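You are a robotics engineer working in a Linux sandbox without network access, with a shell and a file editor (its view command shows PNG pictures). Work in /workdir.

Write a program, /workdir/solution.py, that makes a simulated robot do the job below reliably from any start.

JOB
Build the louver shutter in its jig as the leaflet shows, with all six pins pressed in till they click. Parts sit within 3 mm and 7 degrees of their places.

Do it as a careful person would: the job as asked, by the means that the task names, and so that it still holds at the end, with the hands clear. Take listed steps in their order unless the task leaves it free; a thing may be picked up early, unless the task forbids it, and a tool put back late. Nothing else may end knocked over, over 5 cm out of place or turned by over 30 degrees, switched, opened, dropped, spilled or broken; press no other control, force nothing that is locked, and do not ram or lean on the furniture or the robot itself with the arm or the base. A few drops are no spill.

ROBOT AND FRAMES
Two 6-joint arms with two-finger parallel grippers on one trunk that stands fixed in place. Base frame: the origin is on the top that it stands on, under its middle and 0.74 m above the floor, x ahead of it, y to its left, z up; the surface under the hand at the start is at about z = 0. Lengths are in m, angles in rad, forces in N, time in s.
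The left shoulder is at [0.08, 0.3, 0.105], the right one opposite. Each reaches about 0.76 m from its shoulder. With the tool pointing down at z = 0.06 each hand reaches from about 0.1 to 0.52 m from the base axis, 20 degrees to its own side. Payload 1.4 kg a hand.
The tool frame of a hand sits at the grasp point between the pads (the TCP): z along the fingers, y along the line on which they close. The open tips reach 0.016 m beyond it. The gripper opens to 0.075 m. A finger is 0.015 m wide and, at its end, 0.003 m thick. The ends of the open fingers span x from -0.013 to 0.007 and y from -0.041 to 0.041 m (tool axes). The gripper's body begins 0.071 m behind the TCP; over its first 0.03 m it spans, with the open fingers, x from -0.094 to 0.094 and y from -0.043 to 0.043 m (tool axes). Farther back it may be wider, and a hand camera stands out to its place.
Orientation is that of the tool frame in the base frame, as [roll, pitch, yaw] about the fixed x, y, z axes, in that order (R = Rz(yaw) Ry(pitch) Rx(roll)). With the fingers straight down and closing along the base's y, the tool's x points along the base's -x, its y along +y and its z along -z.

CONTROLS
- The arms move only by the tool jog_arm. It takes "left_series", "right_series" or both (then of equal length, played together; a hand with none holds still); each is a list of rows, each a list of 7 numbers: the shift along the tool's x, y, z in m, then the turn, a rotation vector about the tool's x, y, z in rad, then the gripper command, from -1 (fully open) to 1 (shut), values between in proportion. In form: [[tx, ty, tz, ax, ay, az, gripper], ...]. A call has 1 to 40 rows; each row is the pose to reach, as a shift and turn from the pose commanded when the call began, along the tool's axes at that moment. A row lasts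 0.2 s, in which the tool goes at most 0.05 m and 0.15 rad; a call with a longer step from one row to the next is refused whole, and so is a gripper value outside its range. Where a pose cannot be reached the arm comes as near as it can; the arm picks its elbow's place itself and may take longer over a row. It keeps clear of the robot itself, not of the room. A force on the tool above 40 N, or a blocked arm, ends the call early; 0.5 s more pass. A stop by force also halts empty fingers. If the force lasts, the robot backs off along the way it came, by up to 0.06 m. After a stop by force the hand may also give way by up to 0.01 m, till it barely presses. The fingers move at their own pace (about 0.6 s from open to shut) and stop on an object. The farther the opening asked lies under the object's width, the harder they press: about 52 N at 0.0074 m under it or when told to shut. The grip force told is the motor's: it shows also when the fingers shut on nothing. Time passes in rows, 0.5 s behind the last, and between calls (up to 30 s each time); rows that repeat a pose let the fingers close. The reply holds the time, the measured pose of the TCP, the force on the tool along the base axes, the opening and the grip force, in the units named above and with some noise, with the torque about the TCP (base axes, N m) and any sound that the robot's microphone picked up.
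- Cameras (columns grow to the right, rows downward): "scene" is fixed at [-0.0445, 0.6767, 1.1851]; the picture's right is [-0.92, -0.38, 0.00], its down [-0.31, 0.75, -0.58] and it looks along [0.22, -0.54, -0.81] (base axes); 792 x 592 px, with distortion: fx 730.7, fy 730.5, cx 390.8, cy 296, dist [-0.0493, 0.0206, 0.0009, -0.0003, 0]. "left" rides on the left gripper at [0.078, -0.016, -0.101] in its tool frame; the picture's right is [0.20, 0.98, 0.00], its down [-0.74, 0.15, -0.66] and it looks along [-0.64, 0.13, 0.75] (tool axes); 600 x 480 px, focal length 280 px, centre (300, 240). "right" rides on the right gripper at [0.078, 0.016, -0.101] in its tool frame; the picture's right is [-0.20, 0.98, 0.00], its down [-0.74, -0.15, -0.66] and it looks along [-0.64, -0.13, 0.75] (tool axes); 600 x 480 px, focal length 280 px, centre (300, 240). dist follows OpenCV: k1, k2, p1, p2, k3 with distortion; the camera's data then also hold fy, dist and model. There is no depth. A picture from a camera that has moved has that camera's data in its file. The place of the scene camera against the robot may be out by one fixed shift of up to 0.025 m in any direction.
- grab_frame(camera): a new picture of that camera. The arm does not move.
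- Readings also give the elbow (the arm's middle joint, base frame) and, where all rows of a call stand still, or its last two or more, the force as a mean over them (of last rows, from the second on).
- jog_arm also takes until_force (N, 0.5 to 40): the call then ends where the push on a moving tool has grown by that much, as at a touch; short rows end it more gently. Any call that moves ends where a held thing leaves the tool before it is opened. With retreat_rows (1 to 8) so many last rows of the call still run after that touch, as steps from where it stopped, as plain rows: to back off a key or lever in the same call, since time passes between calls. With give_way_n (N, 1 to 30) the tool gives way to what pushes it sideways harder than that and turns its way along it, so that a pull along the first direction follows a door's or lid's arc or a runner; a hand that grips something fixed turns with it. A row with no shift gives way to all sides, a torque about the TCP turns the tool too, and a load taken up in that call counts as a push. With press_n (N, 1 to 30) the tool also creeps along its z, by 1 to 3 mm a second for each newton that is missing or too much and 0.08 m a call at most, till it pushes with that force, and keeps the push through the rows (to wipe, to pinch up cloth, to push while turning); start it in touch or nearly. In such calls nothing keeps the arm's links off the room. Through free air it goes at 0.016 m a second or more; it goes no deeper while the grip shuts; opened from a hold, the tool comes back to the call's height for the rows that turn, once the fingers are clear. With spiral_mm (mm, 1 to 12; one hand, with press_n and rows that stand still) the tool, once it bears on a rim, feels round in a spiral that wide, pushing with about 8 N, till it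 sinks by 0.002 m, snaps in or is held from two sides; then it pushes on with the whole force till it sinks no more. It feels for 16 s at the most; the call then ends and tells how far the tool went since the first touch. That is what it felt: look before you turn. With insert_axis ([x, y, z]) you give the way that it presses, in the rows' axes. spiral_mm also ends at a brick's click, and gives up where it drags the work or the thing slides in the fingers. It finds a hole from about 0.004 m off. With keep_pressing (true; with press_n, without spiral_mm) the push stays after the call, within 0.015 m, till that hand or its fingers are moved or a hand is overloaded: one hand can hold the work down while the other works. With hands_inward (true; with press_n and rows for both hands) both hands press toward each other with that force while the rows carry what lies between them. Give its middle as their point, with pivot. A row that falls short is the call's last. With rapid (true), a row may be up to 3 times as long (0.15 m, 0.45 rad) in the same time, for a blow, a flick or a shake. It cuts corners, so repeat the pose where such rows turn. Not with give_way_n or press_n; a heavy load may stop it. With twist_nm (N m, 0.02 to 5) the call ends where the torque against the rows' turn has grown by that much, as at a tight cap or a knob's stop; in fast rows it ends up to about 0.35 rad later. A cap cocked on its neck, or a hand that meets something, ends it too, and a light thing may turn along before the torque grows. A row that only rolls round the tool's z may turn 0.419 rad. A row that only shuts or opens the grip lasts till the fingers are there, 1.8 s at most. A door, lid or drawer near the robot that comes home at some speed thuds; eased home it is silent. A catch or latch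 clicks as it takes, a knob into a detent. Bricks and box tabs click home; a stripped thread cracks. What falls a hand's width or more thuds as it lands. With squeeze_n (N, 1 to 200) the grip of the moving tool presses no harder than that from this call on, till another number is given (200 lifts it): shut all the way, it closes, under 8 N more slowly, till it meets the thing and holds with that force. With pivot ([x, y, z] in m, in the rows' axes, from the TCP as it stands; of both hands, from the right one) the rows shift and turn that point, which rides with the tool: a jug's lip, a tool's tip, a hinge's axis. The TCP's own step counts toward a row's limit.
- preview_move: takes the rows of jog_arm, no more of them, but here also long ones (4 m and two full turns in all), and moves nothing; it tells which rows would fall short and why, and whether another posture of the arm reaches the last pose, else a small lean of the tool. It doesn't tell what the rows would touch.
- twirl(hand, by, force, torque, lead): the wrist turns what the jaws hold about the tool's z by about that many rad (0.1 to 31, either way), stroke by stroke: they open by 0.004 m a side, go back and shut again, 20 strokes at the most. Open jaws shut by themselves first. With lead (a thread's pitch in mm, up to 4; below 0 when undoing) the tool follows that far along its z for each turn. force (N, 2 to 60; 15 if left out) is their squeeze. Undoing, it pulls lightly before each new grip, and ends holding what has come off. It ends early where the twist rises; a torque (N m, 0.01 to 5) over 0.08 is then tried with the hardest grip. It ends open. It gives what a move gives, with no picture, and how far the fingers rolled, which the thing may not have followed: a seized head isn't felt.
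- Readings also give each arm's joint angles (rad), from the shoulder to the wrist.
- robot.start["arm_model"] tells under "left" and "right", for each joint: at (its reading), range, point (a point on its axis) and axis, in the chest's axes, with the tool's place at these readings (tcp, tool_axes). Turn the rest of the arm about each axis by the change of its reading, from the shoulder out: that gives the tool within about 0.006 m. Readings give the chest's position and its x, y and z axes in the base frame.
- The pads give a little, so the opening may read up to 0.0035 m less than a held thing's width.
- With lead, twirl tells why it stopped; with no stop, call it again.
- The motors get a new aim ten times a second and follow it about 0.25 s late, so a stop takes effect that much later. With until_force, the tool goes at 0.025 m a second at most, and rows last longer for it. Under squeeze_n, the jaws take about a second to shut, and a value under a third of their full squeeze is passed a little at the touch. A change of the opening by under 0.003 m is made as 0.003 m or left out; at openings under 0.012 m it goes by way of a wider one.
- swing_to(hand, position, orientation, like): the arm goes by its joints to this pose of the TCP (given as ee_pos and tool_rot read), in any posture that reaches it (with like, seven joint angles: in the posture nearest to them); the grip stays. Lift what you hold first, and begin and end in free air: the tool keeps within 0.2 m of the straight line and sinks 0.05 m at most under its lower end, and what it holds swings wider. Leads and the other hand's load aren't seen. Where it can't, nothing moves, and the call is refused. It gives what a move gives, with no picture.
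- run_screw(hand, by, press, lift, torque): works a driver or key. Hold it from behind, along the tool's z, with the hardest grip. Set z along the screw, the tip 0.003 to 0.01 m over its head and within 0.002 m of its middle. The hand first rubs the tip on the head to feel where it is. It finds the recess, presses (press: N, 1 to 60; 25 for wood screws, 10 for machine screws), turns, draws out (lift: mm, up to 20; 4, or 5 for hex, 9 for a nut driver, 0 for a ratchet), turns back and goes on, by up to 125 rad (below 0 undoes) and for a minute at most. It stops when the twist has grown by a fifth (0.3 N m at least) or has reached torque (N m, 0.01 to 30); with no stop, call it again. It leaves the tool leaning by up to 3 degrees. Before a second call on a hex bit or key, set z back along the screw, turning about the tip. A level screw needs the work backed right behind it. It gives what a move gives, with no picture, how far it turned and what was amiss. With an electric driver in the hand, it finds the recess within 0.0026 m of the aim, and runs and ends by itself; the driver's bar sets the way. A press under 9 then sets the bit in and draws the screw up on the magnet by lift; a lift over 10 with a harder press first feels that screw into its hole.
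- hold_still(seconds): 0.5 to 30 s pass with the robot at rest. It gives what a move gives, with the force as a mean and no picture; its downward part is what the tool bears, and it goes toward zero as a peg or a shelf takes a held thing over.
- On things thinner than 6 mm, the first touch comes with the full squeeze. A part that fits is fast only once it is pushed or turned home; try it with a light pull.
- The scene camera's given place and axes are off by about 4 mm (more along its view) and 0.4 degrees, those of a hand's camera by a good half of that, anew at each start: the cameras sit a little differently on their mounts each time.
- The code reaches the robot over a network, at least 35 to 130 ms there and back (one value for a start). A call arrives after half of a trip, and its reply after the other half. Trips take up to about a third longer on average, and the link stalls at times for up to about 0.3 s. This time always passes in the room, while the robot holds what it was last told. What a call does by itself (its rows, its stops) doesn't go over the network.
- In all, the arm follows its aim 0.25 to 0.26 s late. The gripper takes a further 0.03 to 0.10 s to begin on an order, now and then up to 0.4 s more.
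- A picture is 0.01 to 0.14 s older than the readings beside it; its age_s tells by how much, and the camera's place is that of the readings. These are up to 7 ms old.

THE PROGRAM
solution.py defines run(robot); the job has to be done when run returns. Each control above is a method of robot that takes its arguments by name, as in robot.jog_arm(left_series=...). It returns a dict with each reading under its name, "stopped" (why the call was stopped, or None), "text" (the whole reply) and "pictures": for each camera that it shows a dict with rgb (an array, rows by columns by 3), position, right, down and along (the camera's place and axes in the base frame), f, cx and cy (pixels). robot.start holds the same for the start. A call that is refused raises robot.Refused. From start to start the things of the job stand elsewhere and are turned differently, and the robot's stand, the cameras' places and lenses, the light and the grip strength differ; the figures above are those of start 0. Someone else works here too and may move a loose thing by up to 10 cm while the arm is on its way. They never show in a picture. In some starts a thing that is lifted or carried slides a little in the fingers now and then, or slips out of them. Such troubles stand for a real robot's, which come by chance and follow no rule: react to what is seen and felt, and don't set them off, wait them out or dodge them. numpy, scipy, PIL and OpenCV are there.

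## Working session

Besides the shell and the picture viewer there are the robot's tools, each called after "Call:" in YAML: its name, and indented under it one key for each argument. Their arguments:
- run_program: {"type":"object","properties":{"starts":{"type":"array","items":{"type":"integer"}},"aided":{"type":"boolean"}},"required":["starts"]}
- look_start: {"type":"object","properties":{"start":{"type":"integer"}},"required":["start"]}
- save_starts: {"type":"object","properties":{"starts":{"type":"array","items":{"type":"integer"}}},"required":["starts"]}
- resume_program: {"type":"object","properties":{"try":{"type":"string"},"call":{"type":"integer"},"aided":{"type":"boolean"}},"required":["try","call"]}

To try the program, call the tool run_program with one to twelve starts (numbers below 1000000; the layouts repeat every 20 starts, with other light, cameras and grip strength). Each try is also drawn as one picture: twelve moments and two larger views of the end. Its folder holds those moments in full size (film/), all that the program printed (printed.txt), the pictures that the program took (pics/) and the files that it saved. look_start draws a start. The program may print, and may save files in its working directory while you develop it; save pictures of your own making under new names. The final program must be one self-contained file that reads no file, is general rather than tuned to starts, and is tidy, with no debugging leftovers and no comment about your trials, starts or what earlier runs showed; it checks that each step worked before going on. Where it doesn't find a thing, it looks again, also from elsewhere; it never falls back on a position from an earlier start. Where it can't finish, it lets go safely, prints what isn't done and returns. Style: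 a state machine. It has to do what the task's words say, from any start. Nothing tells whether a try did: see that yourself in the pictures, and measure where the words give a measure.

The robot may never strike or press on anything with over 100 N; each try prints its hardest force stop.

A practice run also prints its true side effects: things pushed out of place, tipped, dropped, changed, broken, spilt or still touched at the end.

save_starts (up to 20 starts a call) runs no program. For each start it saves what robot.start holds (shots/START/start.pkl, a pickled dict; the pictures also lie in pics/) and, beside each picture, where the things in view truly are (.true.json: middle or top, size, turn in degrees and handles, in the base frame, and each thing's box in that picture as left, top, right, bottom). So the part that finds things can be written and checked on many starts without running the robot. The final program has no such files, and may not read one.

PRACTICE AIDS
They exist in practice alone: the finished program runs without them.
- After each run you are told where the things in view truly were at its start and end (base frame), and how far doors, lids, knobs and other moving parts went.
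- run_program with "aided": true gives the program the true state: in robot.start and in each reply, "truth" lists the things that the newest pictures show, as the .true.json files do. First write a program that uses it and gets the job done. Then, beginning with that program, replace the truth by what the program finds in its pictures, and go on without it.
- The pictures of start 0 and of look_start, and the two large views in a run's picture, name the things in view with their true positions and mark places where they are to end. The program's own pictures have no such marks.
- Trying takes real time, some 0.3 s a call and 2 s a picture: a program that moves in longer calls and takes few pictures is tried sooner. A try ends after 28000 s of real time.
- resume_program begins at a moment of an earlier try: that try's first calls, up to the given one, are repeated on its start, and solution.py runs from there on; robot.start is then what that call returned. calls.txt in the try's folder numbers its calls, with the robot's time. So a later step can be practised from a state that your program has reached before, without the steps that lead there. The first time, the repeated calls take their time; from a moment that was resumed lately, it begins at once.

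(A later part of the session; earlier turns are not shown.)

```bash
cd /workdir; cat src/c_vision.py
```

```text
# ---------------------------------------------------------------- pictures

class View:
    """A picture with the pose of its camera and the mask of what the own hand hides."""

    def __init__(self, picture, camera, hidden=None):
        self.rgb = picture["rgb"].astype(np.float32)
        self.focal, self.centre = picture["f"], np.array([picture["cx"], picture["cy"]])
        self.size = np.array(self.rgb.shape[1::-1])
        self.camera, self.oriented = camera, False
        self.hidden = np.zeros(self.rgb.shape[:2], bool) if hidden is None else hidden

    @property
    def eye(self):
        return self.camera[:3, 3]

    def project(self, points):
        q = (np.asarray(points) - self.eye) @ self.camera[:3, :3]
        return q[..., :2] / np.maximum(q[..., 2:], 1e-3) * self.focal + self.centre

    def rays(self, pixels):
        q = (np.asarray(pixels) - self.centre) / self.focal
        return unit(np.concatenate([q, np.ones_like(q[..., :1])], -1) @ self.camera[:3, :3].T)

    def on_level(self, pixels, height):
        rays = self.rays(pixels)
        return self.eye + rays * (height - self.eye[2]) / np.minimum(rays[..., 2:], -1e-3)

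    def shows(self, pixels, border=4):
        inside = np.all((pixels >= border) & (pixels < self.size - 1 - border), axis=-1)
        cells = np.clip(pixels + 0.5, 0, self.size - 1).astype(int)
        return inside & ~self.hidden[cells[..., 1], cells[..., 0]]

    def sample(self, image, pixels):
        grid = np.asarray(pixels, np.float32)
        return cv2.remap(image, grid[..., 0], grid[..., 1], cv2.INTER_LINEAR, borderMode=cv2.BORDER_REPLICATE)

    def motion_of(self, points, normals, pivot):
        """Pixels that points travel along picture normals for a shift, and a turn about pivot."""
        q = (points - self.eye) @ self.camera[:3, :3]
        slope = np.c_[normals, -np.sum(normals * q[:, :2], 1) / q[:, 2]] * self.focal / q[:, 2:]
        slope = slope @ self.camera[:3, :3].T
        return np.c_[slope, np.cross(points - pivot, slope)]


def cast(eye, rays, bodies):
    """Range and material of what each ray meets first; the table is behind everything."""
    reach = np.where(rays[:, 2] < -1e-3, -eye[2] / np.minimum(rays[:, 2], -1e-3), 9.0)
    material = np.full(len(rays), GREY)
    for body in bodies:
        origin = (eye - body.pose[:3, 3]) @ body.pose[:3, :3]
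        local = rays @ body.pose[:3, :3]
        rate = (1 / np.where(np.abs(local) < 1e-9, 1e-9, local)).T
        for low, high in body.shape.boxes:
            a, b = (low - origin)[:, None] * rate, (high - origin)[:, None] * rate
            enter, leave = np.minimum(a, b).max(0), np.maximum(a, b).min(0)
            hit = (enter < leave) & (enter > 0) & (enter < reach)
            reach[hit], material[hit] = enter[hit], body.shape.material
    return reach, material


class Outline:
    """Edge points that a view should show: where, which way is across, and what changes there.

    bluer and brighter tell the sign of the change along the normal (0: not known)."""

    def __init__(self, view, points, directions, inward):
        self.points, self.pixels = points, view.project(points)
        along = unit(view.project(points + 1e-4 * directions) - self.pixels)
        self.normals = np.c_[-along[:, 1], along[:, 0]]
        side = np.sum((view.project(points + 1e-4 * inward) - self.pixels) * self.normals, 1)
        self.normals[side > 0] *= -1
        self.bluer, self.brighter = np.zeros(len(points)), -np.ones(len(points))
        self.source = np.arange(len(points))

    def keep(self, chosen):
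        for name, value in vars(self).items():
            setattr(self, name, value[chosen])
        return self


def outline_of(view, bodies, scene):
    """The edges of the bodies that the scene and the hand leave in sight."""
    rows = np.concatenate([np.concatenate([apply(b.pose, b.shape.edges[:, :1]), b.shape.edges[:, 1:4] @ b.pose[:3, :3].T,
                                           b.shape.edges[:, 4:]], 1) for b in bodies])
    own, rounding = np.repeat([(b.shape.material, b.shape.rounding) for b in bodies], [len(b.shape.edges) for b in bodies], 0).T
    points, directions, first, second, extras = rows.transpose(1, 0, 2)
    sight = unit(view.eye - points)
    facing = np.c_[np.sum(first * sight, 1), np.sum(second * sight, 1)]
    pixels = view.project(points)
    spacing = np.linalg.norm(view.project(points + extras[:, 2:] * directions) - pixels, axis=1)
    stride = np.ceil(np.where(extras[:, 2] < 2 * MM, 1.5, 4) / np.maximum(spacing, 0.1))
    chosen = np.flatnonzero((facing.max(1) > np.where(own == CREAM, 0.03, 0.1)) & view.shows(pixels) & (extras[:, 1] % stride == 0) & (spacing > 0.7))
    points, directions, first, second, extras, facing, own = (
        a[chosen] for a in (points, directions, first, second, extras, facing, own))
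    crease = facing.min(1) > 0
    swap = np.where(crease, second[:, 2] > first[:, 2], facing[:, 1] > facing[:, 0]) & (extras[:, 0] == 0)
    face, other = np.where(swap[:, None], second, first), np.where(swap[:, None], first, second)
    across = unit(np.cross(directions, sight[chosen]))
    bulge = np.where(crease[:, None], unit(first + second), across * np.sign(np.sum(across * (first + second), 1, keepdims=True)))
    points = points + (rounding[chosen] * (extras[:, 0] == 0))[:, None] * (bulge - first - second)
    line = Outline(view, points, directions, -other)
    line.source = chosen
    probes = np.concatenate([line.pixels + step * line.normals for step in (0, -2, 2)])
    reach, material = (a.reshape(3, -1) for a in cast(view.eye, view.rays(probes), scene))
    distance = np.linalg.norm(points - view.eye, axis=1)
    clear = (reach[0] > distance - 2.5 * MM) & ((material[1] == own) | (reach[1] > distance + 3 * MM))
    clear &= (reach[2] > distance - 10 * MM) | (material[2] == own)
    line.bluer = np.where(crease | (extras[:, 0] > 0), 0, np.sign(material[2] - own))
    lit = face[:, 2] - np.where(crease, other[:, 2], 0) > 0.3
    pale = (own == CREAM) & (material[2] == GREY)
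    line.bluer[pale] = 0
    line.brighter = np.where((line.bluer == 0) | (own == CREAM), -1.0, 0.0)
    covered = (extras[:, 0] > 0) & (material[2] == CREAM) & (own != CREAM)
    return line.keep(clear & ~covered & ((line.bluer != 0) | lit | (pale & ~crease)))


def silhouette_of(view, body, scene):
    """The outer contour of a turned part, as far as it is in sight."""
    hulls = [apply(body.pose, hull) for hull in body.shape.hulls]
    flat = [view.project(hull).astype(np.float32) for hull in hulls]
    orders = [cv2.convexHull(pixels, returnPoints=False)[:, 0] for pixels in flat]
    rows = []
    for k, (hull, pixels, order) in enumerate(zip(hulls, flat, orders)):
        loop, other = np.r_[order, order[0]], flat[1 - k][orders[1 - k]]
        run = np.r_[0, np.cumsum(np.linalg.norm(np.diff(pixels[loop], axis=0), axis=1))]
        stops = np.linspace(0, run[-1], int(np.clip(run[-1] / 2, 12, 60)), endpoint=False)
        here, ahead, behind = (np.transpose([np.interp(stops + step, run, c, period=run[-1]) for c in hull[loop].T]) for step in (0, 1, -1))
        outside = [cv2.pointPolygonTest(other, tuple(pixel), True) < -1 for pixel in view.project(here)]
        rows.append(np.stack([here, unit(ahead - behind), unit(hull.mean(0) - here)], 1)[outside])
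    line = Outline(view, *np.concatenate(rows).transpose(1, 0, 2))
    probes = np.concatenate([line.pixels, line.pixels + 2 * line.normals])
    reach, material = (a.reshape(2, -1) for a in cast(view.eye, view.rays(probes), scene))
    line.bluer = np.sign(material[1] - CREAM)
    return line.keep(view.shows(line.pixels) & (reach[0] > np.linalg.norm(line.points - view.eye, axis=1) - 3 * MM))


def edge_peaks(view, line, reach):
    """Strength and exact place of every fitting edge within reach across each outline point."""
    steps = np.arange(-reach - 2, reach + 3)
    across = line.pixels[:, None] + steps[:, None] * line.normals[:, None]
    along = np.c_[line.normals[:, 1], -line.normals[:, 0]][:, None]
    colour = sum(view.sample(view.rgb, across + s * along) for s in (-1.2, 0, 1.2)) / 3
    change = colour[:, 2:] - colour[:, :-2]
    size = np.linalg.norm(change, axis=2)
    tone = np.log(colour + 8)
    tone = tone[:, 2:] - tone[:, :-2]
    blue, bright = tone[..., 2] - tone[..., 0], tone.mean(2)
    fits = np.maximum(1.5 * blue * line.bluer[:, None], bright * line.brighter[:, None])
    before, here, after = size[:, :-2], size[:, 1:-1], size[:, 2:]
    fits = np.maximum(fits[:, 1:-1] - 0.025, 0)
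    strength = fits / (fits + 0.08) * (here >= before) * (here > after) * view.shows(across[:, 2:-2], 1)
    return strength, steps[2:-2] + 0.5 * (before - after) / np.minimum(before - 2 * here + after, -1e-6)


def best_guess(strength, motion, covariance, start, random):
    """The motion within the covariance that brings most outline points onto edges."""
    reach = strength.shape[1] // 2
    some = random.permutation(len(strength))[:350]
    root = np.linalg.cholesky(covariance + 1e-14 * np.eye(6))
    slopes = motion[some] @ root
    width = np.sqrt(np.mean(np.sum(slopes ** 2, 1)))
    best = np.linalg.solve(root, start)[None]
    scale = 1.3
    while True:
        blur = max(0.3 * width * scale, 0.9)
        table = maximum_filter1d(strength[some], 1 + 2 * int(blur / 2), axis=1)
        table = np.minimum(gaussian_filter1d(table, blur, axis=1) * 2.5 * blur / (1 + 2 * int(blur / 2)), 1)
        table = np.pad(table, ((0, 0), (1, 1)))
        trials = np.concatenate([best, best[random.integers(len(best), size=2500)] + scale * random.normal(size=(2500, 6))])
        cells = np.clip(np.rint(trials @ slopes.T) + reach + 1, 0, 2 * reach + 2).astype(int)
        score = table[np.arange(len(some)), cells].mean(1) - 0.004 * np.sum(trials ** 2, 1)
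        best = trials[np.argsort(-score)[:25]]
        if width * scale < 1.5:
            return root @ best[0]
        scale *= 0.55


def settle_on(strength, offsets, motion, covariance, bias, delta):
    """Robust least squares from a guess; gives the motion, its information and the points' weights."""
    prior = np.linalg.inv(covariance)
    rows = np.arange(len(strength))
    for width in (2.0, 1.5, 1.0, 0.8, 0.8):
        liking = strength * np.exp(-0.5 * ((offsets - (motion @ delta)[:, None]) / (1.5 * width)) ** 2)
        chosen = liking.argmax(1)
        found = offsets[rows, chosen]
        weight = strength[rows, chosen] / (1 + ((found - motion @ delta) / width) ** 2) ** 2
        information = motion.T @ (motion * weight[:, None])
        delta = np.linalg.solve(information + prior, motion.T @ (weight * found) - prior @ bias)
    return delta, information, weight


class Match:
    """Result of laying an outline on a picture."""

    def __init__(self, motion=None, information=None, weight=np.zeros(0), line=None):
        self.motion = np.eye(4) if motion is None else motion
        self.information = np.zeros((6, 6)) if information is None else information
        self.weight, self.line = weight, line
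        self.count = int(np.sum(weight > 0.15))
        self.share = self.count / max(len(weight), 1)


def align(view, trace, covariance, pivot):
    """The rigid motion that brings an outline onto the picture; trace(motion) draws the outline."""
    random = np.random.default_rng(0)
    total, match = np.zeros(6), Match()
    for stage in range(3):
        line = trace(about(pivot, total))
        if len(line.points) < 6:
            return Match()
        motion = view.motion_of(line.points, line.normals, pivot + total[:3])
        width = np.percentile(np.sqrt(np.sum(motion @ covariance * motion, 1)), 85)
        searching = stage == 0 or stage == 1 and width > 8
        reach = int(np.clip(3 * width / (1 + 3 * stage), 5, 70)) if searching else 4
        strength, offsets = edge_peaks(view, line, reach)
        delta = best_guess(strength, motion, covariance / (1 + 15 * stage), np.zeros(6), random) if searching else np.zeros(6)
        delta, information, weight = settle_on(strength, offsets, motion, covariance, total, delta)
        total = np.r_[total[:3] + delta[:3], turn_of(turn(delta[3:]) @ turn(total[3:]))]
        match = Match(about(pivot, total), information, weight, line)
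    return match


def moved(bodies, motion):
    return [Body(b.kind, b.shape, motion @ b.pose) for b in bodies]


def locate_camera(view, landmarks, others, carried, covariance):
    """Corrects the view's camera by the landmarks; what is carried rides with the camera."""
    start, eye = view.camera, view.eye.copy()

    def trace(motion):
        view.camera = inverse(motion) @ start
        line = outline_of(view, landmarks, landmarks + others + moved(carried, inverse(motion)))
        line.points = apply(motion, line.points)
        view.camera = start
        return line

    match = align(view, trace, covariance, eye)
    view.camera = inverse(match.motion) @ start
    return match


def locate_body(view, body, others, covariance, pivot=None):
    """Finds a body near its believed pose; the match's motion takes it to where it is."""
    def trace(motion):
        shown = moved([body], motion)
        return silhouette_of(view, shown[0], others) if body.shape.hulls else outline_of(view, shown, shown + others)

    return align(view, trace, covariance, body.pose[:3, 3] if pivot is None else pivot)


def locate_mount(picture, nominal, opening):
    """Pose of a hand's camera in the tool frame, from the outline of the open fingers."""
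    view = View(picture, nominal)
    rows = []
    for side in SIDES:
        corners = FINGER_OUTLINE * (1, side, 1) + side * opening / MM / 2 * Y
        core = np.array([0, side * (opening / MM / 2 + 3), -20])
        for a, b in zip(corners, corners[1:]):
            count = max(int(np.linalg.norm(b - a) / 2), 2)
            rows += [(p * MM, unit(b - a), unit(core - p)) for p in np.linspace(a, b, count + 2)[1:-1]]
    points, directions, inward = np.array(rows).transpose(1, 0, 2)

    def trace(motion):
        line = Outline(view, apply(motion, points), directions, inward)
        line.brighter[:] = 1
        return line

    match = align(view, trace, spread(2.5, 0.2), view.eye)
    return inverse(match.motion) @ nominal, match


def blueness(rgb):
    return np.log((rgb[..., 2] + 8) / (rgb[..., 0] + 8))


def jig_guesses(view, bodies, count=4):
    """The likeliest poses of the jig in the view's frame, by the pattern of its colours from above."""
    cell, half, level = 8 * MM, 100, 25 * MM
    grid = (np.indices((2 * half, 2 * half)).reshape(2, -1).T - half) * cell
    material = cast(30 * Z, unit(np.c_[grid, np.full(len(grid), -30.0)]), bodies)[1]
    plan = np.array([-0.8, -0.1, 0, 0.7], np.float32)[material].reshape(2 * half, -1)
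    plan = cv2.GaussianBlur(plan, None, 1.2)
    pixels = np.array(list(product(range(8, view.size[0], 14), range(8, view.size[1], 14))), float)
    ground = view.on_level(pixels, level)[:, :2]
    near = view.shows(pixels) & (np.linalg.norm(ground - view.eye[:2], axis=1) < 0.3)
    seen = blueness(view.sample(cv2.blur(view.rgb, (5, 5)), pixels[None, near])[0])
    seen, ground = unit(seen - seen.mean()), ground[near]
    origins = np.array(list(product(np.arange(0.18, 0.4, 0.01), np.arange(-0.25, 0.25, 0.01))))
    guesses = []
    for yaw in np.arange(-24, 25, 4) * DEG:
        cells = np.rint((ground - origins[:, None]) @ turn(yaw * Z)[:2, :2] / cell).astype(int) + half
        expected = plan[tuple(np.clip(cells, 0, 2 * half - 1).transpose(2, 0, 1))]
        scores = unit(expected - expected.mean(1, keepdims=True)) @ seen
        guesses += [(scores[k], pose((*origins[k], 0), turn(yaw * Z))) for k in np.argsort(-scores)[:40]]
    distinct = []
    for _, guess in sorted(guesses, key=lambda g: -g[0]):
        if all(np.linalg.norm(gap(guess, other) * (1, 1, 1, 0.2, 0.2, 0.2)) > 0.025 for other in distinct):
            distinct.append(guess)
    return distinct[:count]


def support(places, bodies):
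    """Height of the top surface at each of the places."""
    rays = unit(np.c_[places, np.full(len(places), -30.0)])
    return 30 + rays[:, 2] * cast(30 * Z, rays, bodies)[0]


def lying(head, heading):
    """A pin on its side with the middle of its head at a point and its tip toward a heading."""
    R = turn(heading * Z) @ turn(-90 * DEG * Y)
    return pose(head - 5 * MM * R[:, 2], R)


def round_spots(view, bodies, count):
    """Where on the things in view something of the size and colour of a pin's head seems to lie."""
    grid = np.indices((190, 190)).reshape(2, -1).T * 3 * MM - 0.285 + view.eye[:2]
    pixels = view.project(np.c_[grid, np.full(len(grid), 0.02)])
    grid = grid[view.shows(pixels)]
    heads = np.c_[grid, support(grid, bodies) + 7.5 * MM]
    ranges = np.linalg.norm(heads - view.eye, axis=1)
    reach, material = cast(view.eye, unit(heads - view.eye), bodies)
    heads, material = (a[(reach > ranges) & (ranges < 0.34) & (heads[:, 2] < 0.06)] for a in (heads, material))
    sight = unit(heads - view.eye)
    across = unit(np.cross(sight, Z + 0.01 * X))[:, None]
    angles = np.arange(12)[:, None] * np.pi / 6
    ring = across * np.cos(angles) + np.cross(sight[:, None], across) * np.sin(angles)
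    tone = np.log(cv2.GaussianBlur(view.rgb, None, 1.0) + 8)
    inner, outer = (view.project(heads[:, None] + radius * MM * ring) for radius in (4, 10.5))
    change = view.sample(tone, outer) - view.sample(tone, inner)
    bluer = (change[..., 2] - change[..., 0]) * np.sign(material - CREAM)[:, None]
    contrast = np.clip(bluer / 0.25, -0.5, 1) + np.clip(-change[..., 1] / 0.35, -0.5, 1)
    score = np.sort(contrast * view.shows(outer), axis=1)[:, 1:7].mean(1)
    spots = []
    for k in np.argsort(-score)[:1500]:
        if score[k] > 0.35 and len(spots) < count and all(np.linalg.norm(heads[k] - spot) > 11 * MM for spot in spots):
            spots.append(heads[k])
    return spots


def fit_pin(view, head, bodies):
    """The pose of a pin that lies near a spot, and the share of its contour that the picture bears out."""
    tried = []
    for heading in np.arange(0, 360, 20) * DEG:
        line = silhouette_of(view, Body("pin", PIN, lying(head, heading)), bodies)
        if len(line.points) > 25:
            strength = edge_peaks(view, line, 10)[0]
            strength = np.maximum(strength, 0.7 * maximum_filter1d(strength, 3, axis=1))
            cells = np.rint(SMALL_SHIFTS @ view.motion_of(line.points, line.normals, head)[:, :2].T).astype(int)
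            score = strength[np.arange(len(strength)), np.clip(cells + 10, 0, 20)].mean(1)
            tried.append((score.max(), lying(head + np.r_[SMALL_SHIFTS[score.argmax()], 0], heading)))
    best = 0.0, None
    for _, guess in sorted(tried, key=lambda t: -t[0])[:2]:
        match = locate_body(view, Body("pin", PIN, guess), bodies, spread((1, 1, 0.5), (3, 3, 8)), head)
        if match.share > best[0]:
            best = match.share, match.motion @ guess
    return best


SMALL_SHIFTS = np.array(list(product(np.arange(-3.5, 3.6, 0.5), repeat=2))) * MM
```

```bash
cd /workdir; cat src/d_chain.py src/e_arm.py src/f_skills.py
```

```text
# ---------------------------------------------------------------- kinematics

def turns(axis, angles):
    return Rotation.from_rotvec(np.asarray(angles)[..., None] * axis).as_matrix()


def turned(axis, angles, vectors):
    return (turns(axis, angles) @ np.asarray(vectors)[..., None])[..., 0]


def angle_about(axis, u, v):
    return np.arctan2(np.cross(u, v) @ axis, np.sum(u * v, -1) - (u @ axis) * (v @ axis))


class Chain:
    """An arm of a yaw joint, three parallel pitch joints, a wrist yaw and a roll, in the base frame."""

    def __init__(self, model, chest):
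        joints = [k for k, (low, high) in enumerate(model["range"]) if high > low]
        self.home, self.limits = np.array(model["at"])[joints], np.array(model["range"])[joints]
        self.points = apply(chest, np.array(model["point"])[joints])
        self.axes = unit(np.array(model["axis"])[joints] @ chest[:3, :3].T)
        self.tool = chest @ pose(model["tcp"], Rotation.from_matrix(np.transpose(model["tool_axes"])).as_matrix())
        self.wrist = self.points[5] + self.axes[5] * ((self.points[4] - self.points[5]) @ self.axes[5])

    def forward(self, q):
        """The tool's pose, and the points and axes of the joints."""
        T, points, axes = np.eye(4), [], []
        for point, axis, angle in zip(self.points, self.axes, q - self.home):
            points.append(apply(T, point))
            axes.append(T[:3, :3] @ axis)
            T = T @ about(point, np.r_[0, 0, 0, angle * axis])
        return T @ self.tool, np.array(points), np.array(axes)

    def solve(self, T):
        """Joint angles for one pose or a stack of them, and how far the arm is from being stretched out."""
        p, a, n = self.points, self.axes, self.axes[1]
        G = T @ inverse(self.tool)
        wrist = G[..., :3, :3] @ self.wrist + G[..., :3, 3] - p[0]
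        yaw = angle_about(a[0], self.wrist - p[0], wrist)
        wrist, R = turned(a[0], -yaw, wrist) + p[0], turns(a[0], -yaw) @ G[..., :3, :3]
        pitch = angle_about(n, np.cross(n, a[5]), np.cross(n, R @ a[5]))
        span = wrist + turned(n, pitch, p[3] - self.wrist) - p[1]
        upper, fore = p[2] - p[1], p[3] - p[2]
        cosine = (np.sum(span ** 2, -1) - upper @ upper - fore @ fore) / (2 * np.linalg.norm(upper) * np.linalg.norm(fore))
        elbow = np.arccos(np.clip(cosine, -1, 1)) - angle_about(n, upper, fore)
        shoulder = angle_about(n, upper + turned(n, elbow, fore), span)
        R = turns(n, -pitch) @ R
        swivel = angle_about(a[4], a[5], R @ a[5])
        roll = angle_about(a[5], a[4], turned(a[4], -swivel, R @ a[4]))
        q = self.home + np.stack([yaw, shoulder, elbow, pitch - shoulder - elbow, swivel, roll], -1)
        middle = self.limits.mean(1)
        q = (q - middle + np.pi) % (2 * np.pi) - np.pi + middle
        return q, 4 * (0.985 - np.abs(cosine))

    def margin(self, q):
        return np.minimum(q - self.limits[:, 0], self.limits[:, 1] - q).min(-1)


class Calibration:
    """A Kalman filter for where an arm stands and how its tool truly lies against its readings.

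    The state holds six values each for: the stand, the tool on its flange, the joints' offsets,
    their sag under the hand's weight, and their slack, which is new after every move."""

    SLACK = np.array([2.3, 0.6, 0.6, 0.8, 0.8, 0.8]) * 1e-3

    def __init__(self, chain, stand, q):
        self.chain, self.stand, self.q = chain, stand, q
        self.state = np.zeros(30)
        deviation = np.r_[0.05, 0.05, 0.005, 0.009, 0.009, 0.04, np.repeat([0.0006, 0.002, 0.005, 0.05, 0.02, 0.06], 3), self.SLACK]
        self.covariance = np.diag(deviation ** 2)

    def follow(self, q, strained=False):
        self.q = q
        self.state[24:] = self.covariance[24:] = self.covariance[:, 24:] = 0
        self.covariance[24:, 24:] = np.diag((self.SLACK + 0.008 * strained) ** 2)

    @property
    def base(self):
        return about(np.zeros(3), self.state[:6]) @ self.stand

    @property
    def flange(self):
        return about(np.zeros(3), self.state[6:12])

    def levers(self, q):
        tool, points, axes = self.chain.forward(q)
        return np.sum(axes * np.cross(apply(tool, (-0.04, 0, -0.11)) - points, -Z), 1)

    def errors(self, q):
        return self.state[12:18] + self.state[18:24] * self.levers(q)

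    def tool_at(self, q):
        return self.base @ self.chain.forward(q + self.errors(q))[0] @ self.flange

    def tool(self):
        return self.tool_at(self.q + self.state[24:])

    def readings_for(self, T):
        """The joint readings at which the tool truly has pose T."""
        true = self.chain.solve(inverse(self.base) @ T @ inverse(self.flange))[0]
        return true - self.errors(true - self.state[12:18])

    def margin(self, T):
        """How far from the joints' limits a pose, or each of a stack, would be reached."""
        true, stretch = self.chain.solve(inverse(self.base) @ T @ inverse(self.flange))
        return np.minimum(stretch, self.chain.margin(true - self.errors(self.q)))

    def slopes(self, pivot):
        tool, points, axes = self.chain.forward(self.q + self.errors(self.q))
        tool, points, axes = self.base @ tool, apply(self.base, points), axes @ self.base[:3, :3].T

        def turning(points, axes):
            return np.c_[np.cross(axes, pivot - points), axes].T

        def free(T):
            return np.c_[np.r_[T[:3, :3], np.zeros((3, 3))], turning(T[:3, 3], T[:3, :3].T)]

        joints = turning(points, axes)
        return np.c_[free(np.eye(4)), free(tool), joints, joints * self.levers(self.q), joints]

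    def doubt(self, pivot):
        slopes = self.slopes(pivot)
        return slopes @ self.covariance @ slopes.T

    def learn(self, mount, camera, information, play=0):
        """Takes in the pose of the hand's camera as a picture gave it."""
        noise = np.linalg.inv(information + np.linalg.inv(spread(50, 20))) + spread(0.12, 0.035) + play
        prior = self.state.copy()
        for _ in range(3):
            believed = self.tool() @ mount
            slopes = self.slopes(believed[:3, 3])
            gain = self.covariance @ slopes.T @ np.linalg.inv(slopes @ self.covariance @ slopes.T + noise)
            self.state = prior + gain @ (gap(believed, camera) + slopes @ (self.state - prior))
        self.covariance -= gain @ slopes @ self.covariance
        self.covariance = (self.covariance + self.covariance.T) / 2


# ---------------------------------------------------------------- the arms

class Trouble(Exception):
    """A step did not work out; the state machine decides what to try next."""


def read_pose(reply, side):
    return pose(reply[side + "_ee_pos"], Rotation.from_euler("xyz", reply[side + "_tool_rot"]).as_matrix())


def camera_pose(picture):
    axes = np.c_[picture["right"], picture["down"], picture["along"]]
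    return pose(picture["position"], Rotation.from_matrix(axes).as_matrix())


class Arm:
    """Moves one hand to true poses in the jig's frame, allowing for its joints' errors and friction."""

    STICTION = np.array([4, 7, 7, 14, 13, 11]) * 1e-3       # how far a command may lead a joint that stands still
    SIGNS = np.array(list(product(SIDES, repeat=6)))

    def __init__(self, robot, side, scene):
        start = robot.start
        self.robot, self.side, self.scene = robot, side, scene
        self.chain = Chain(start["arm_model"][side], pose(start["chest position"], np.transpose(start["chest axes"])))
        self.aim = read_pose(start, side)                   # the pose last commanded
        self.model = Calibration(self.chain, np.eye(4), self.chain.solve(self.aim)[0])
        self.mount = inverse(self.aim) @ camera_pose(start["pictures"][side])
        self.bias = np.zeros(6)
        self.asked = self.opening = start[side + "_opening"]
        self.reply = start
        self.held, self.in_hand = None, np.eye(4)
        self.hand = Body("hand", hand_shape(), pose(Z))
        scene.append(self.hand)

    @property
    def tool(self):
        return self.model.tool()

    @property
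    def others(self):
        return [body for body in self.scene if body not in (self.held, self.hand)]

    def reaches(self, T, margin=0.02):
        return self.model.margin(T) > margin

    def take_reading(self, reply, strained=False):
        self.reply, self.opening = reply, reply[self.side + "_opening"]
        self.model.follow(self.chain.solve(read_pose(reply, self.side))[0], strained)
        self.carry()

    def carry(self):
        self.hand.pose = self.tool
        if self.held is not None:
            self.held.pose = self.tool @ self.in_hand

    def hold(self, body):
        self.held, self.in_hand = body, inverse(self.tool) @ body.pose

    def jog(self, aims, strained=False, **options):
        """Sends commanded poses as rows, with more rows in between where a step is too long."""
        grip = float(np.clip(1 - 2 * self.asked / FULL_OPENING, -1, 1))
        steps = []
        for before, aim in zip([self.aim] + aims, aims):
            size = gap(before, aim)
            count = int(max(np.linalg.norm(size[:3]) / 0.045, np.linalg.norm(size[3:]) / 0.14)) + 1
            steps += [between(before, aim, (k + 1) / count) for k in range(count)]
        for first in range(0, len(steps), 40):
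            moves = [inverse(self.aim) @ aim for aim in steps[first:first + 40]]
            rows = [[*map(float, move[:3, 3]), *map(float, turn_of(move[:3, :3])), grip] for move in moves]
            reply = self.robot.jog_arm(**{self.side + "_series": rows}, **options)
            self.aim = steps[first + len(rows) - 1]
            self.take_reading(reply, strained)
            if reply["stopped"]:
                self.aim = read_pose(reply, self.side)
                return False
        return True

    def follow(self, path, tremor=(), **options):
        """Takes the joints along a path. A tremor, which hardly moves the tool, frees them from their friction."""
        path = np.array(path) + self.bias
        if len(tremor):
            tool, points, axes = self.chain.forward(path[-1])
            patterns = self.SIGNS * self.STICTION
            quietest = np.linalg.norm(patterns @ np.cross(axes, tool[:3, 3] - points), axis=1).argmin()
            path += np.outer(tremor * (-1) ** np.arange(len(path)), patterns[quietest])
        return self.jog([self.chain.forward(q)[0] for q in path], **options)

    def line(self, goals, step):
        path, before = [], self.tool
        for goal in goals:
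            size = gap(before, goal)
            count = int(max(np.linalg.norm(size[:3]), 0.1 * np.linalg.norm(size[3:])) / step) + 1
            poses = [between(before, goal, (k + 1) / count) for k in range(count)]
            if not np.all(self.reaches(np.array(poses), -0.02)):
                raise Trouble("a straight move is out of reach")
            path += [self.model.readings_for(T) for T in poses]
            before = goal
        return path

    def slide(self, *goals, step=0.01, **options):
        """Moves briskly in straight lines through the goals."""
        return self.follow(self.line(goals, step), **options)

    def creep(self, *goals, step=0.002, tremor=2.0, **options):
        """Moves slowly and exactly through the goals, with a tremor that dies away at the last."""
        path = self.line(goals, step)
        return self.follow(path + path[-1:] * 11, np.r_[np.full(len(path), tremor), np.linspace(tremor, 0, 12)[1:]], **options)

    def settle(self, goal, tolerance=1.2 * MM, step=0.004):
        """Creeps to a pose in free air until the readings say that it is reached, and learns how the arm droops."""
        for _ in range(4):
            if not self.creep(goal, step=step, tremor=2.4):
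                raise Trouble("the arm was stopped")
            miss = gap(self.tool, goal)
            self.bias += 0.3 * np.clip(self.model.readings_for(goal) - self.model.q, -0.006, 0.006)
            if np.linalg.norm(miss[:3]) + 0.04 * np.linalg.norm(miss[3:]) < tolerance:
                return

    def outer_points(self):
        points = hand_points(round(max(self.opening, self.asked) / MM))
        if self.held is not None:
            points = np.concatenate([points, apply(self.in_hand, self.held.shape.points)])
        return points

    def travel(self, goal):
        """Goes by the joints to a pose in free air, raising the shoulder on the way as far as needed."""
        if not self.reaches(goal, 0):
            raise Trouble("a pose is out of reach")
        start, end = self.model.q, self.model.readings_for(goal)
        size = gap(self.tool, goal)
        count = int(max(np.linalg.norm(size[:3]) / 0.025, np.abs(end - start).max() / 0.1)) + 3
        share = (1 - np.cos(np.linspace(0, np.pi, count + 1))) / 2
        points = self.outer_points()
        for lift in np.arange(0, 0.6, 0.04):
            path = start + np.outer(share, end - start)
            path[:, 1] -= lift * np.minimum(1.6 * np.sin(np.linspace(0, np.pi, count + 1)), 1)
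            poses = [self.model.tool_at(q) for q in path]
            room = clearance(np.array([apply(T, points) for T in poses]), self.others).min(1)
            away = [np.linalg.norm([T[:3, 3] - other[:3, 3] for T in poses], axis=1) for other in (poses[0], poses[-1])]
            if np.all(room > np.minimum(np.minimum(room[0] + 0.2 * away[0], room[-1] + 0.2 * away[1]), 0.025) - 0.002):
                if not self.follow(path[1:]):
                    raise Trouble("the arm was stopped on its way")
                return
        raise Trouble("no free way")

    def open_to(self, opening, **options):
        self.asked = opening
        self.jog([self.aim] * 3, **options)

    def view_of(self, picture):
        view = View(picture, self.mount)
        view.hidden = hand_mask(view, self.opening)
        view.camera = self.tool @ self.mount
        return view

    def snap(self):
        return self.view_of(self.robot.grab_frame(camera=self.side)["pictures"][self.side])

    def orient(self, view, landmarks, play, widen=1.0):
        """Corrects the arm's calibration by the landmarks as the view shows them; tells whether it did."""
        rest = [body for body in self.others if body not in landmarks]
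        doubt = widen * (2 * self.model.doubt(view.eye) + spread(0.5, 0.15) + play)
        match = locate_camera(view, landmarks, rest, [] if self.held is None else [self.held], doubt)
        good = match.count >= 30 and match.share > 0.55
        if good:
            self.model.learn(self.mount, view.camera, match.information, play)
            self.carry()
        view.camera = self.tool @ self.mount
        return good

    def look(self, frame=None):
        """Takes a picture and orients the arm by the jig, or by the frame, which has some play in it."""
        view = self.snap()
        landmarks, play = ([body for body in self.scene if body.fixed], 0) if frame is None else ([frame], FRAME_PLAY)
        view.oriented = self.orient(view, landmarks, play) or self.orient(view, landmarks, play, 10)
        return view

    def find_jig(self, picture):
        """Calibrates the camera on the fingers and finds the jig without knowing where it stands."""
        mount, match = locate_mount(picture, self.mount, self.opening)
        if match.share < 0.75:
            return False
        self.mount = mount
        view = self.view_of(picture)
        camera = view.camera = self.chain.forward(self.model.q)[0] @ mount
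        shown = [body for body in self.scene if len(body.shape.edges)]
        tried = []
        for guess in jig_guesses(view, shown):
            view.camera = inverse(guess) @ camera
            match = locate_camera(view, shown, [], [], spread(12, 2.5))
            tried.append((match.count * match.share, match, view.camera, guess))
        _, match, camera, guess = max(tried, key=lambda t: t[0])
        if match.count < 200 or match.share < 0.7:
            return False
        self.model = Calibration(self.chain, pose(-guess[:3, 3]), self.model.q)
        self.model.learn(mount, camera, match.information)
        self.carry()
        return True


# ---------------------------------------------------------------- handling the long parts

HALF_TURNS = [np.eye(4)] + [pose(rotation=turn(np.pi * axis)) for axis in (X, Y, Z)]


def grip_on(shape, along, depth, pitch=0.0, flip=False):
    """The tool in a part's frame when its fingertips reach depth mm below the part's top."""
    R = upright(0, pitch)
    lowest = min(R[2] @ corner for corner in TIP_CORNERS)
    grip = pose((along * MM - TIP * R[0, 2], 0, shape.boxes[0, 1, 2] - depth * MM - lowest), R)
    return HALF_TURNS[3 * flip] @ grip


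def backed(T, distance):
    return shifted(T, -distance * T[:3, 2])


def facing(T, rotation):
    """Of the four poses in which a plank looks the same, the one nearest to a rotation."""
    return max((T @ half for half in HALF_TURNS), key=lambda U: np.sum(U[:3, :3] * rotation))


def pinched(in_hand):
    """A part's pose in the hand once the pads have squared it and brought it to the middle."""
    T = facing(in_hand, DOWN)
    return pose(T[:3, 3] * (1, 0, 1), turn(np.cross(T[:3, 1], Y)) @ T[:3, :3])


def refine(arm, view, body, covariance, pivot=None, least=0.6):
    """Moves a body to where the view shows it; tells whether it was found."""
    match = locate_body(view, body, [other for other in arm.scene if other not in (body, arm.hand)], covariance, pivot)
    found = match.count >= 15 and match.share >= least
    if found:
        body.pose = match.motion @ body.pose
        if body is arm.held:
            arm.hold(body)
    return found


def check_held(arm, view, loose=1.0):
    """Measures how the held part lies in the fingers."""
    tool = arm.tool
    covariance = spread((2 * loose, 0.3, 1.2 * loose), (0.3, 1.2 * loose, 0.3), tool[:3, :3])
    return refine(arm, view, arm.held, covariance, tool[:3, 3])


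def look_at_frame(arm, frame):
    """A picture by which the frame, with all that is fitted in it, is brought up to date."""
    view, before = arm.look(frame), frame.pose
    if view.oriented and refine(arm, view, frame, FRAME_PLAY):
        for body in arm.scene:
            if body.fitted:
                body.pose = frame.pose @ inverse(before) @ body.pose
    return view
```

```bash
cd /workdir; cat dev/rec.py dev/t_slat.py dev/t_hand.py dev/t_strip.py; cat tmp/fake.py tmp/dev.py tmp/v.py tmp/h1.py tmp/p1.py
```

```text
# ---- development recorder
import pickle, time
LOG = []
class Rec:
    def __init__(self, robot):
        self.r, self.start, self.n = robot, robot.start, 0
    def __getattr__(self, name):
        if name == 'Refused': return self.r.Refused
        def call(**kw):
            self.n += 1
            out = getattr(self.r, name)(**kw)
            if name != 'grab_frame':
                LOG.append(('call', self.n, name, kw, {k: v for k, v in out.items() if k != 'pictures'}))
                if out.get('stopped'): print('  stopped', self.n, out['stopped'])
            else:
                LOG.append(('pic', self.n, kw['camera'], out.get('truth')))
            return out
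        return call
np.set_printoptions(precision=2, suppress=True, linewidth=200)
def md(g): return np.asarray(g) * np.r_[[1e3] * 3, [1 / DEG] * 3]
VIEWS = []
def keep(arm, view, tag):
    VIEWS.append(dict(tag=tag, n=arm.robot.n, h=arm.side, rgb=view.rgb.astype(np.uint8), camera=view.camera.copy(), hidden=view.hidden, tool=arm.tool, scene=[(b.kind, b.pose.copy(), b.fixed) for b in arm.scene]))
def truth(arm, kind, near):
    T = [e for e in LOG if e[0] == 'pic'][-1][3] or []
    T = [t for t in T if kind in t['name']]
    return T
def force(a): return np.array(a.reply[a.side + '_wrist_force'])
def dump(): pickle.dump((LOG, VIEWS), open('log.pkl', 'wb'))

def do_rail(a, scene):
    rail, frame = scene[3], scene[1]
    G = max((grip_on(RAIL, -15 * (-1) ** f, 13, 0, f) for f in (0, 1)), key=lambda G: a.model.margin(backed(rail.pose @ G, 0.03)))
    flip = G[0, 0] > 0
    a.asked = 0.05
    a.travel(backed(rail.pose @ G, 0.03)); v = a.look(); refine(a, v, rail, spread((2, 2, 0.3), (0.2, 0.2, 1.5)))
    a.creep(rail.pose @ G, step=0.004); a.open_to(0); a.hold(rail); a.in_hand = pinched(a.in_hand)
    a.slide(shifted(a.tool, 0.04 * Z)); check_held(a, a.look())
    seat = RAIL_SEAT
    def goal(dz): return frame.pose @ shifted(seat, dz * MM * Z) @ inverse(a.in_hand)
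    a.travel(goal(45)); check_held(a, look_at_frame(a, frame), 0.5); a.settle(goal(30)); look_at_frame(a, frame)
    a.creep(goal(29), goal(-2), step=0.0015, strained=True)
    a.open_to(0.045); a.held = None; a.slide(shifted(a.tool, 0.05 * Z)); v = look_at_frame(a, frame)
    print('rail', refine(a, v, rail, spread(2, 1)), md(gap(frame.pose @ seat, rail.pose))); rail.fitted = True
    a.travel(pose([-0.04, 0.42, 0.14], upright(0.5)))

def fit_slat(a, slat, frame, seat):
    def goal(d, shift=0, lift=0, tilt=0): return frame.pose @ seat @ place(shift, lift, d, turn(-tilt * DEG * Y)) @ inverse(a.in_hand)
    def off(): return md(gap(np.eye(4), inverse(frame.pose @ seat) @ slat.pose))
    a.travel(goal(68, 1.5, 0, 5)); v = look_at_frame(a, frame); old = a.in_hand; print(' held', check_held(a, v, 0.5), md(gap(old, a.in_hand)), 'frame', md(gap(np.eye(4), frame.pose))[[0, 1, 5]]); keep(a, v, 'held2')
    a.settle(goal(50, 1.5, -0.7, 5)); v = look_at_frame(a, frame); old = a.in_hand; print(' held', check_held(a, v, 0.3), md(gap(old, a.in_hand)), 'off', off()); keep(a, v, 'mouth')
    d = next(d for d in range(0, 30) if clearance(apply(goal(d), hand_points(5)), a.others).min() > 0.0005)
    a.creep(goal(48, 1.5, -0.7, 5), goal(33, 1.5, -0.4, 5), goal(33, -6, -0.4, 5), step=0.0015, strained=True); print(' near', off(), force(a)); keep(a, a.snap(), 'near')
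    a.creep(goal(max(d, 23), -5, -0.3), step=0.0015, strained=True); print(' far', off(), force(a)); keep(a, a.snap(), 'far')
    if off()[2] > max(d, 23) + 4 or off()[1] > 2.3: print('JAM')
    elif d < 23: a.creep(goal(max(d, 18)), goal(d), step=0.002, strained=True); print(' in', d, off(), force(a))
    a.asked = 0.012; a.held = None; a.jog([a.aim] * 2); a.creep(backed(a.tool, 0.015), step=0.003); a.asked = 0.022
    T = frame.pose @ pose(seat[:3, 3] + (-0.015, -0.02, 0.075), turn(15 * DEG * X) @ DOWN)
    a.travel(T if a.reaches(T) else frame.pose @ pose(seat[:3, 3] + (-0.015, -0.04, 0.075), turn(35 * DEG * X) @ DOWN)); v = look_at_frame(a, frame)
    slat.pose = frame.pose @ seat @ place(0, 0, d / 2)
    print(' end', refine(a, v, slat, spread((1, 0.3, 1 + d / 2), (1, 1, 0.3), seat[:3, :3])), off()); keep(a, v, 'end'); slat.fitted = True


def run(robot):
    robot = Rec(robot); scene = kit(); arms = {h: Arm(robot, h, scene) for h in ('left', 'right')}
    try:
        for h, a in arms.items(): a.find_jig(robot.start['pictures'][h])
        L, R = arms['left'], arms['right']
        for slat, k in zip(scene[9:14], (0, 1, 2, 8, 9)):
            a = L
            G = grip_on(SLAT, -15, 9); a.asked = 0.022
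            a.travel(backed(slat.pose @ G, 0.026)); v = a.look(); old = slat.pose
            print(k, 'found', refine(a, v, slat, spread((2, 0.7, 0.3), (2, 0.2, 0.5))), md(gap(old, slat.pose))); keep(a, v, 'hover')
            a.creep(slat.pose @ G, step=0.004); a.open_to(0); print(' grip', a.opening, md(gap(a.tool, slat.pose @ G))); a.hold(slat); a.in_hand = pinched(a.in_hand)
            a.slide(shifted(a.tool, 0.04 * Z)); v = a.look(); old = a.in_hand; print(' held', check_held(a, v), md(gap(old, a.in_hand))); keep(a, v, 'held')
            S = pose(apply(L.model.base, (0.27, 0, 0.2)) / 2 + apply(R.model.base, (0.27, 0, 0.2)) / 2, turn(-90 * DEG * X))
            L.travel(S @ inverse(L.in_hand)); old = L.tool; v = L.look(); print(' L orient', v.oriented, md(gap(old, L.tool))); keep(L, v, 'give')
            G = HALF_TURNS[1] @ grip_on(SLAT, -15, 6 if k == 9 else 9); R.asked = 0.03
            R.travel(backed(slat.pose @ G, 0.035)); old = R.tool; v = R.look(); print(' R orient', v.oriented, md(gap(old, R.tool))); keep(R, v, 'take')
            R.settle(backed(slat.pose @ G, 0.015)); v = R.snap(); old = slat.pose
            print(' seen', refine(R, v, slat, spread(1.5, 0.7)), md(gap(old, slat.pose))); keep(R, v, 'take2')
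            R.creep(slat.pose @ G, step=0.003); print(' at', md(gap(R.tool, slat.pose @ G)), R.reply['text'][-200:] if k == 0 else '')
            R.open_to(0); R.hold(slat); R.in_hand = pinched(R.in_hand); print(' shut', R.opening, force(R), R.reply['left_wrist_force']); keep(R, R.snap(), 'both')
            L.held = None; L.open_to(0.025); L.slide(backed(L.tool, 0.05)); L.travel(pose([-0.015, 0.3, 0.1], DOWN))
            R.jog([R.aim]); v = R.look(); old = R.in_hand; print(' held', R.opening, check_held(R, v), md(gap(old, R.in_hand)), md(gap(np.eye(4), R.in_hand @ pose(rotation=DOWN)))); keep(R, v, 'taken')
            fit_slat(R, slat, scene[1], SLAT_SEATS[k])
            R.travel(pose([-0.015, -0.25, 0.13], DOWN))
    finally:
        dump()

def do_strip(arms, scene, strip, seat):
    frame = scene[1]; best = []
    for a in arms.values():
        for flip, along, pitch in product((0, 1), (0, -20, -40), np.arange(0, 0.55, 0.1)):
            G = grip_on(STRIP, along, 6, pitch, flip)
            m = a.model.margin(np.array([shifted(P @ G, dz * Z) for P in (strip.pose, seat) for dz in (0, 0.04)])).min()
            best.append((min(m, 0.2) * 5 + along / 100 - pitch, a, G, (a.side, flip, along, pitch, m)))
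    _, a, G, info = max(best, key=lambda b: b[0]); print('strip', info)
    b = [x for x in arms.values() if x is not a][0]; s = 1 if b.side == 'left' else -1
    if abs(b.tool[1, 3]) < 0.3: b.travel(pose([-0.04, 0.42 * s, 0.14], upright(0.5 * s)))
    a.asked = 0.046
    a.travel(shifted(strip.pose @ G, 0.025 * Z)); v = a.look(); old = strip.pose
    print(' found', refine(a, v, strip, spread((2, 1, 0.3), (0.3, 0.1, 0.3), strip.pose[:3, :3])), md(gap(old, strip.pose))); keep(a, v, 'hover')
    a.settle(strip.pose @ G); v = a.look(); old = strip.pose
    print(' found', refine(a, v, strip, spread((1, 0.5, 0.3), (0.3, 0.1, 0.2), strip.pose[:3, :3])), md(gap(old, strip.pose))); keep(a, v, 'at')
    a.open_to(0); print(' grip', a.opening, md(gap(a.tool, strip.pose @ G))); a.hold(strip); a.in_hand = pinched(a.in_hand); a.carry()
    a.slide(shifted(a.tool, 0.035 * Z), step=0.005); v = a.look(); old = a.in_hand; print(' held', check_held(a, v), md(gap(old, a.in_hand))); keep(a, v, 'held')
    seat = facing(seat, strip.pose[:3, :3]); out = np.sign(seat[0, 3]) * X
    def goal(dx, dz): return frame.pose @ shifted(seat, (dx * out + dz * Z) * MM) @ inverse(a.in_hand)
    def off(): return md(gap(frame.pose @ seat, strip.pose))
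    a.travel(goal(3, 25)); v = look_at_frame(a, frame); old = a.in_hand; print(' held', check_held(a, v, 0.5), md(gap(old, a.in_hand)), 'frame', md(gap(np.eye(4), frame.pose))[[0, 1, 5]]); keep(a, v, 'held2')
    a.settle(goal(3, 9)); v = look_at_frame(a, frame); old = a.in_hand; print(' held', check_held(a, v, 0.3), md(gap(old, a.in_hand)), off()); keep(a, v, 'over')
    a.creep(goal(3, 1), goal(-1.5, 0.5), goal(-1.5, -1), step=0.001, strained=True); print(' down', off(), force(a)); keep(a, a.snap(), 'down')
    a.held = None; a.open_to(0.04); a.slide(shifted(a.tool, 0.03 * Z), step=0.005); v = look_at_frame(a, frame)
    print(' end', refine(a, v, strip, spread((1.5, 1.5, 0.3), (0.3, 0.1, 0.3))), off()); keep(a, v, 'end'); strip.fitted = True

def run(robot):
    robot = Rec(robot); scene = kit(); arms = {h: Arm(robot, h, scene) for h in ('left', 'right')}
    try:
        for h, a in arms.items(): a.find_jig(robot.start['pictures'][h])
        do_strip(arms, scene, scene[14], STRIP_SEATS[0]); do_strip(arms, scene, scene[15], STRIP_SEATS[1])
        arms['left'].travel(pose([-0.04, 0.42, 0.14], upright(0.5)))
        a = arms['right']; a.asked = 0.04
        for x, y, yaw, z in ((0.02, -0.3, 0, 0.13), (0.16, -0.33, 0, 0.13), (0.0, -0.42, -0.5, 0.13), (0.15, -0.42, -0.4, 0.1)):
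            T = pose([x, y, z], upright(yaw, 0.1))
            if a.reaches(T): a.travel(T); keep(a, a.look(), 'survey')
        y0 = -a.model.base[1, 3]; y0 = min((-0.055, -0.005, 0.045, 0.095), key=lambda y: abs(y - y0))
        for t in truth(a, 'pin', None):
            p = np.array(t['centre']) - (0.284, y0, 0); print(t)
            for yaw in (-0.9, 0, 0.9):
                T = pose(p + (0, 0, 0.04), upright(yaw, 0.2))
                if a.reaches(T): a.travel(T); keep(a, a.look(), 'close'); VIEWS[-1]['pin'] = p
    finally:
        dump()
# kinematic stand-in for the robot, to catch programming errors before a real try
import sys,pickle,numpy as np
ns={}; exec(compile(open('/workdir/solution.py').read(),'solution.py','exec'),ns); globals().update({k:v for k,v in ns.items() if not k.startswith('__')})
class Fake:
    class Refused(Exception): pass
    def __init__(s,n):
        s.start=pickle.load(open(f'/workdir/shots/{n}/start.pkl','rb')); s.r=dict(s.start)
    def jog_arm(s,**kw):
        for h in ('left','right'):
            if h+'_series' in kw:
                row=kw[h+'_series'][-1]; T=read_pose(s.r,h)@pose(row[:3],turn(row[3:6]))
                s.r=dict(s.r); s.r[h+'_ee_pos']=T[:3,3]; s.r[h+'_tool_rot']=Rotation.from_matrix(T[:3,:3]).as_euler('xyz'); s.r[h+'_opening']=0.0375*(1-row[6])
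        return s.r
    def grab_frame(s,camera):
        p=dict(s.start['pictures'][camera]); p['rgb']=p['rgb']*0+100; return {'pictures':{camera:p}}
ns['run'](Fake(int(sys.argv[1])))
import sys,glob,pickle,time
sys.path[:0]=['/workdir/src','/workdir/tmp']
for f in sorted(glob.glob('/workdir/src/[a-y]_*.py')): exec(compile(open(f).read(),f,'exec'))
np.set_printoptions(precision=3,suppress=True,linewidth=200)
def draw(view,lines,sc=2):
    im=cv2.resize(view.rgb[:,:,::-1].astype(np.uint8),None,fx=sc,fy=sc,interpolation=cv2.INTER_CUBIC)
    e=cv2.resize(cv2.morphologyEx(view.hidden.astype(np.uint8),cv2.MORPH_GRADIENT,np.ones((2,2))),None,fx=sc,fy=sc); im[e>0]=(0,200,200)
    for m in lines:
        if m.line is None: continue
        for p,w in zip(m.line.pixels,m.weight):
            cv2.circle(im,tuple(int(v) for v in ((p+.5)*sc-.5)*8),8,(0,255,0) if w>0.15 else (0,0,255),-1,cv2.LINE_AA,3)
    return im[::-1,::-1].copy()
def tile(ims,cols,out):
    ims=list(ims)
    while len(ims)%cols: ims.append(np.zeros_like(ims[0]))
    cv2.imwrite(out,np.vstack([np.hstack(ims[i:i+cols]) for i in range(0,len(ims),cols)]))
SHAPES=dict(pin=PIN,hand=hand_shape(),jig=jig_shape(),frame=frame_shape(),leaflet=LEAFLET,rail=RAIL,slat=SLAT,strip=STRIP)
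def load(run):
    d=sorted(glob.glob(f'/workdir/runs/{run}*/log.pkl'))[-1]; return pickle.load(open(d,'rb'))
def mkview(e):
    v=View(dict(rgb=e['rgb'],f=279.8,cx=300.,cy=240.),e['camera'].copy(),e['hidden'])
    return v,[Body(k,SHAPES[k],p if k!='leaflet' else kit()[2].pose,f) for k,p,f in e['scene'] if k!='hand' or np.linalg.norm(p[:3,3]-e['tool'][:3,3])>1e-4]
def overlay(e,sc=1.5,kinds=None):
    v,S=mkview(e); B=[b for b in S if b.shape is not None and len(b.shape.edges) and (kinds is None or b.kind in kinds)]
    line=outline_of(v,B,[b for b in S if b.shape is not None]); st,off=edge_peaks(v,line,1)
    im=draw(v,[Match(line=line,weight=st.max(1))],sc); [cv2.circle(im,tuple(int(x) for x in ((v.size-1-p+.5)*sc-.5)*8),6,(255,0,255),-1,cv2.LINE_AA,3) for b in S if b.kind=='pin' and v.shows(v.project(b.pose[:3,3])) for p in silhouette_of(v,b,[]).pixels]; cv2.putText(im,'%s %s'%(e['tag'],e['n']),(5,18),0,0.6,(0,255,255),2); return im
def md(g): return np.asarray(g) * np.r_[[1e3] * 3, [1 / DEG] * 3]
from dev import *
# v.py run cols scale idx... [k=kinds] [c=x0,y0,x1,y1]
LOG,V=load(sys.argv[1]); a=[x for x in sys.argv[4:] if '=' not in x]; o=dict(x.split('=') for x in sys.argv[4:] if '=' in x); sc=float(sys.argv[3])
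if not a: print([(i,e['tag'],e['n']) for i,e in enumerate(V)]); sys.exit()
ims=[overlay(V[int(i)],sc,o['k'].split(',') if 'k' in o else None) if o.get('k')!='none' else draw(mkview(V[int(i)])[0],[],sc) for i in a]
if 'c' in o:
    x0,y0,x1,y1=(int(int(x)*sc) for x in o['c'].split(',')); ims=[im[y0:y1,x0:x1].copy() for im in ims]
    for im,i in zip(ims,a): cv2.putText(im,'%s %s'%(V[int(i)]['tag'],V[int(i)]['n']),(5,18),0,0.6,(0,255,255),2)
tile(ims,int(sys.argv[2]),'a.png')
from dev import *
np.set_printoptions(precision=1,suppress=True,linewidth=220)
LOG,V=load(sys.argv[1]); s=int(glob.glob(f'../runs/{sys.argv[1]}*')[-1].split('start')[1]); st=pickle.load(open(f'../shots/{s%20}/start.pkl','rb'))
h=sys.argv[2]; c=Chain(st['arm_model'][h],pose(st['chest position'])); aim=read_pose(st,h)
for e in LOG:
    if e[0]!='call' or h+'_series' not in e[3]: continue
    rows=e[3][h+'_series']; aim=aim@pose(rows[-1][:3],turn(rows[-1][3:6])); T=read_pose(e[4],h)
    if e[4]['stopped']: aim=T
    f=lambda v:' '.join('%6.1f'%x for x in np.clip(v*1e3,-999,999))
    if int(sys.argv[3])<=e[1]<=int(sys.argv[4]): print(e[1],'%2d'%len(rows),'err',f(gap(aim,T)),'| lag',f(c.solve(aim)[0]-c.solve(T)[0]),'| F',e[4][h+'_wrist_force'],e[4][h+'_opening'],'S' if e[4]['stopped'] else '')
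from dev import *
np.set_printoptions(precision=1,suppress=True,linewidth=200)
LOG,V=load('014_start0'); ims=[]
for e in V[14:]:
    v,S=mkview(e); t=time.time(); sp=round_spots(v,S,14); t1=time.time()-t; F=[fit_pin(v,h,S) for h in sp]
    print(e['tag'],len(sp),'%.2f %.2f'%(t1,time.time()-t),[(round(s,2),*(apply(T,5*MM*Z)/MM).round(1).tolist()) for s,T in F if s>0.6],[round(s,2) for s,T in F if s<=0.6])
    if e['tag']=='close':
        s,T=min([f for f in F if f[1] is not None],key=lambda f:np.linalg.norm(f[1][:3,3]-e['pin'])); m=locate_body(v,Body('pin',PIN,T),S,spread(1,3))
        u=v.project(e['pin']).astype(int); im=draw(v,[m],5)[::-1,::-1]; ims.append(im[(u[1]-36)*5:(u[1]+36)*5,(u[0]-36)*5:(u[0]+36)*5][::-1,::-1])
tile(ims,5,'a.png')
```

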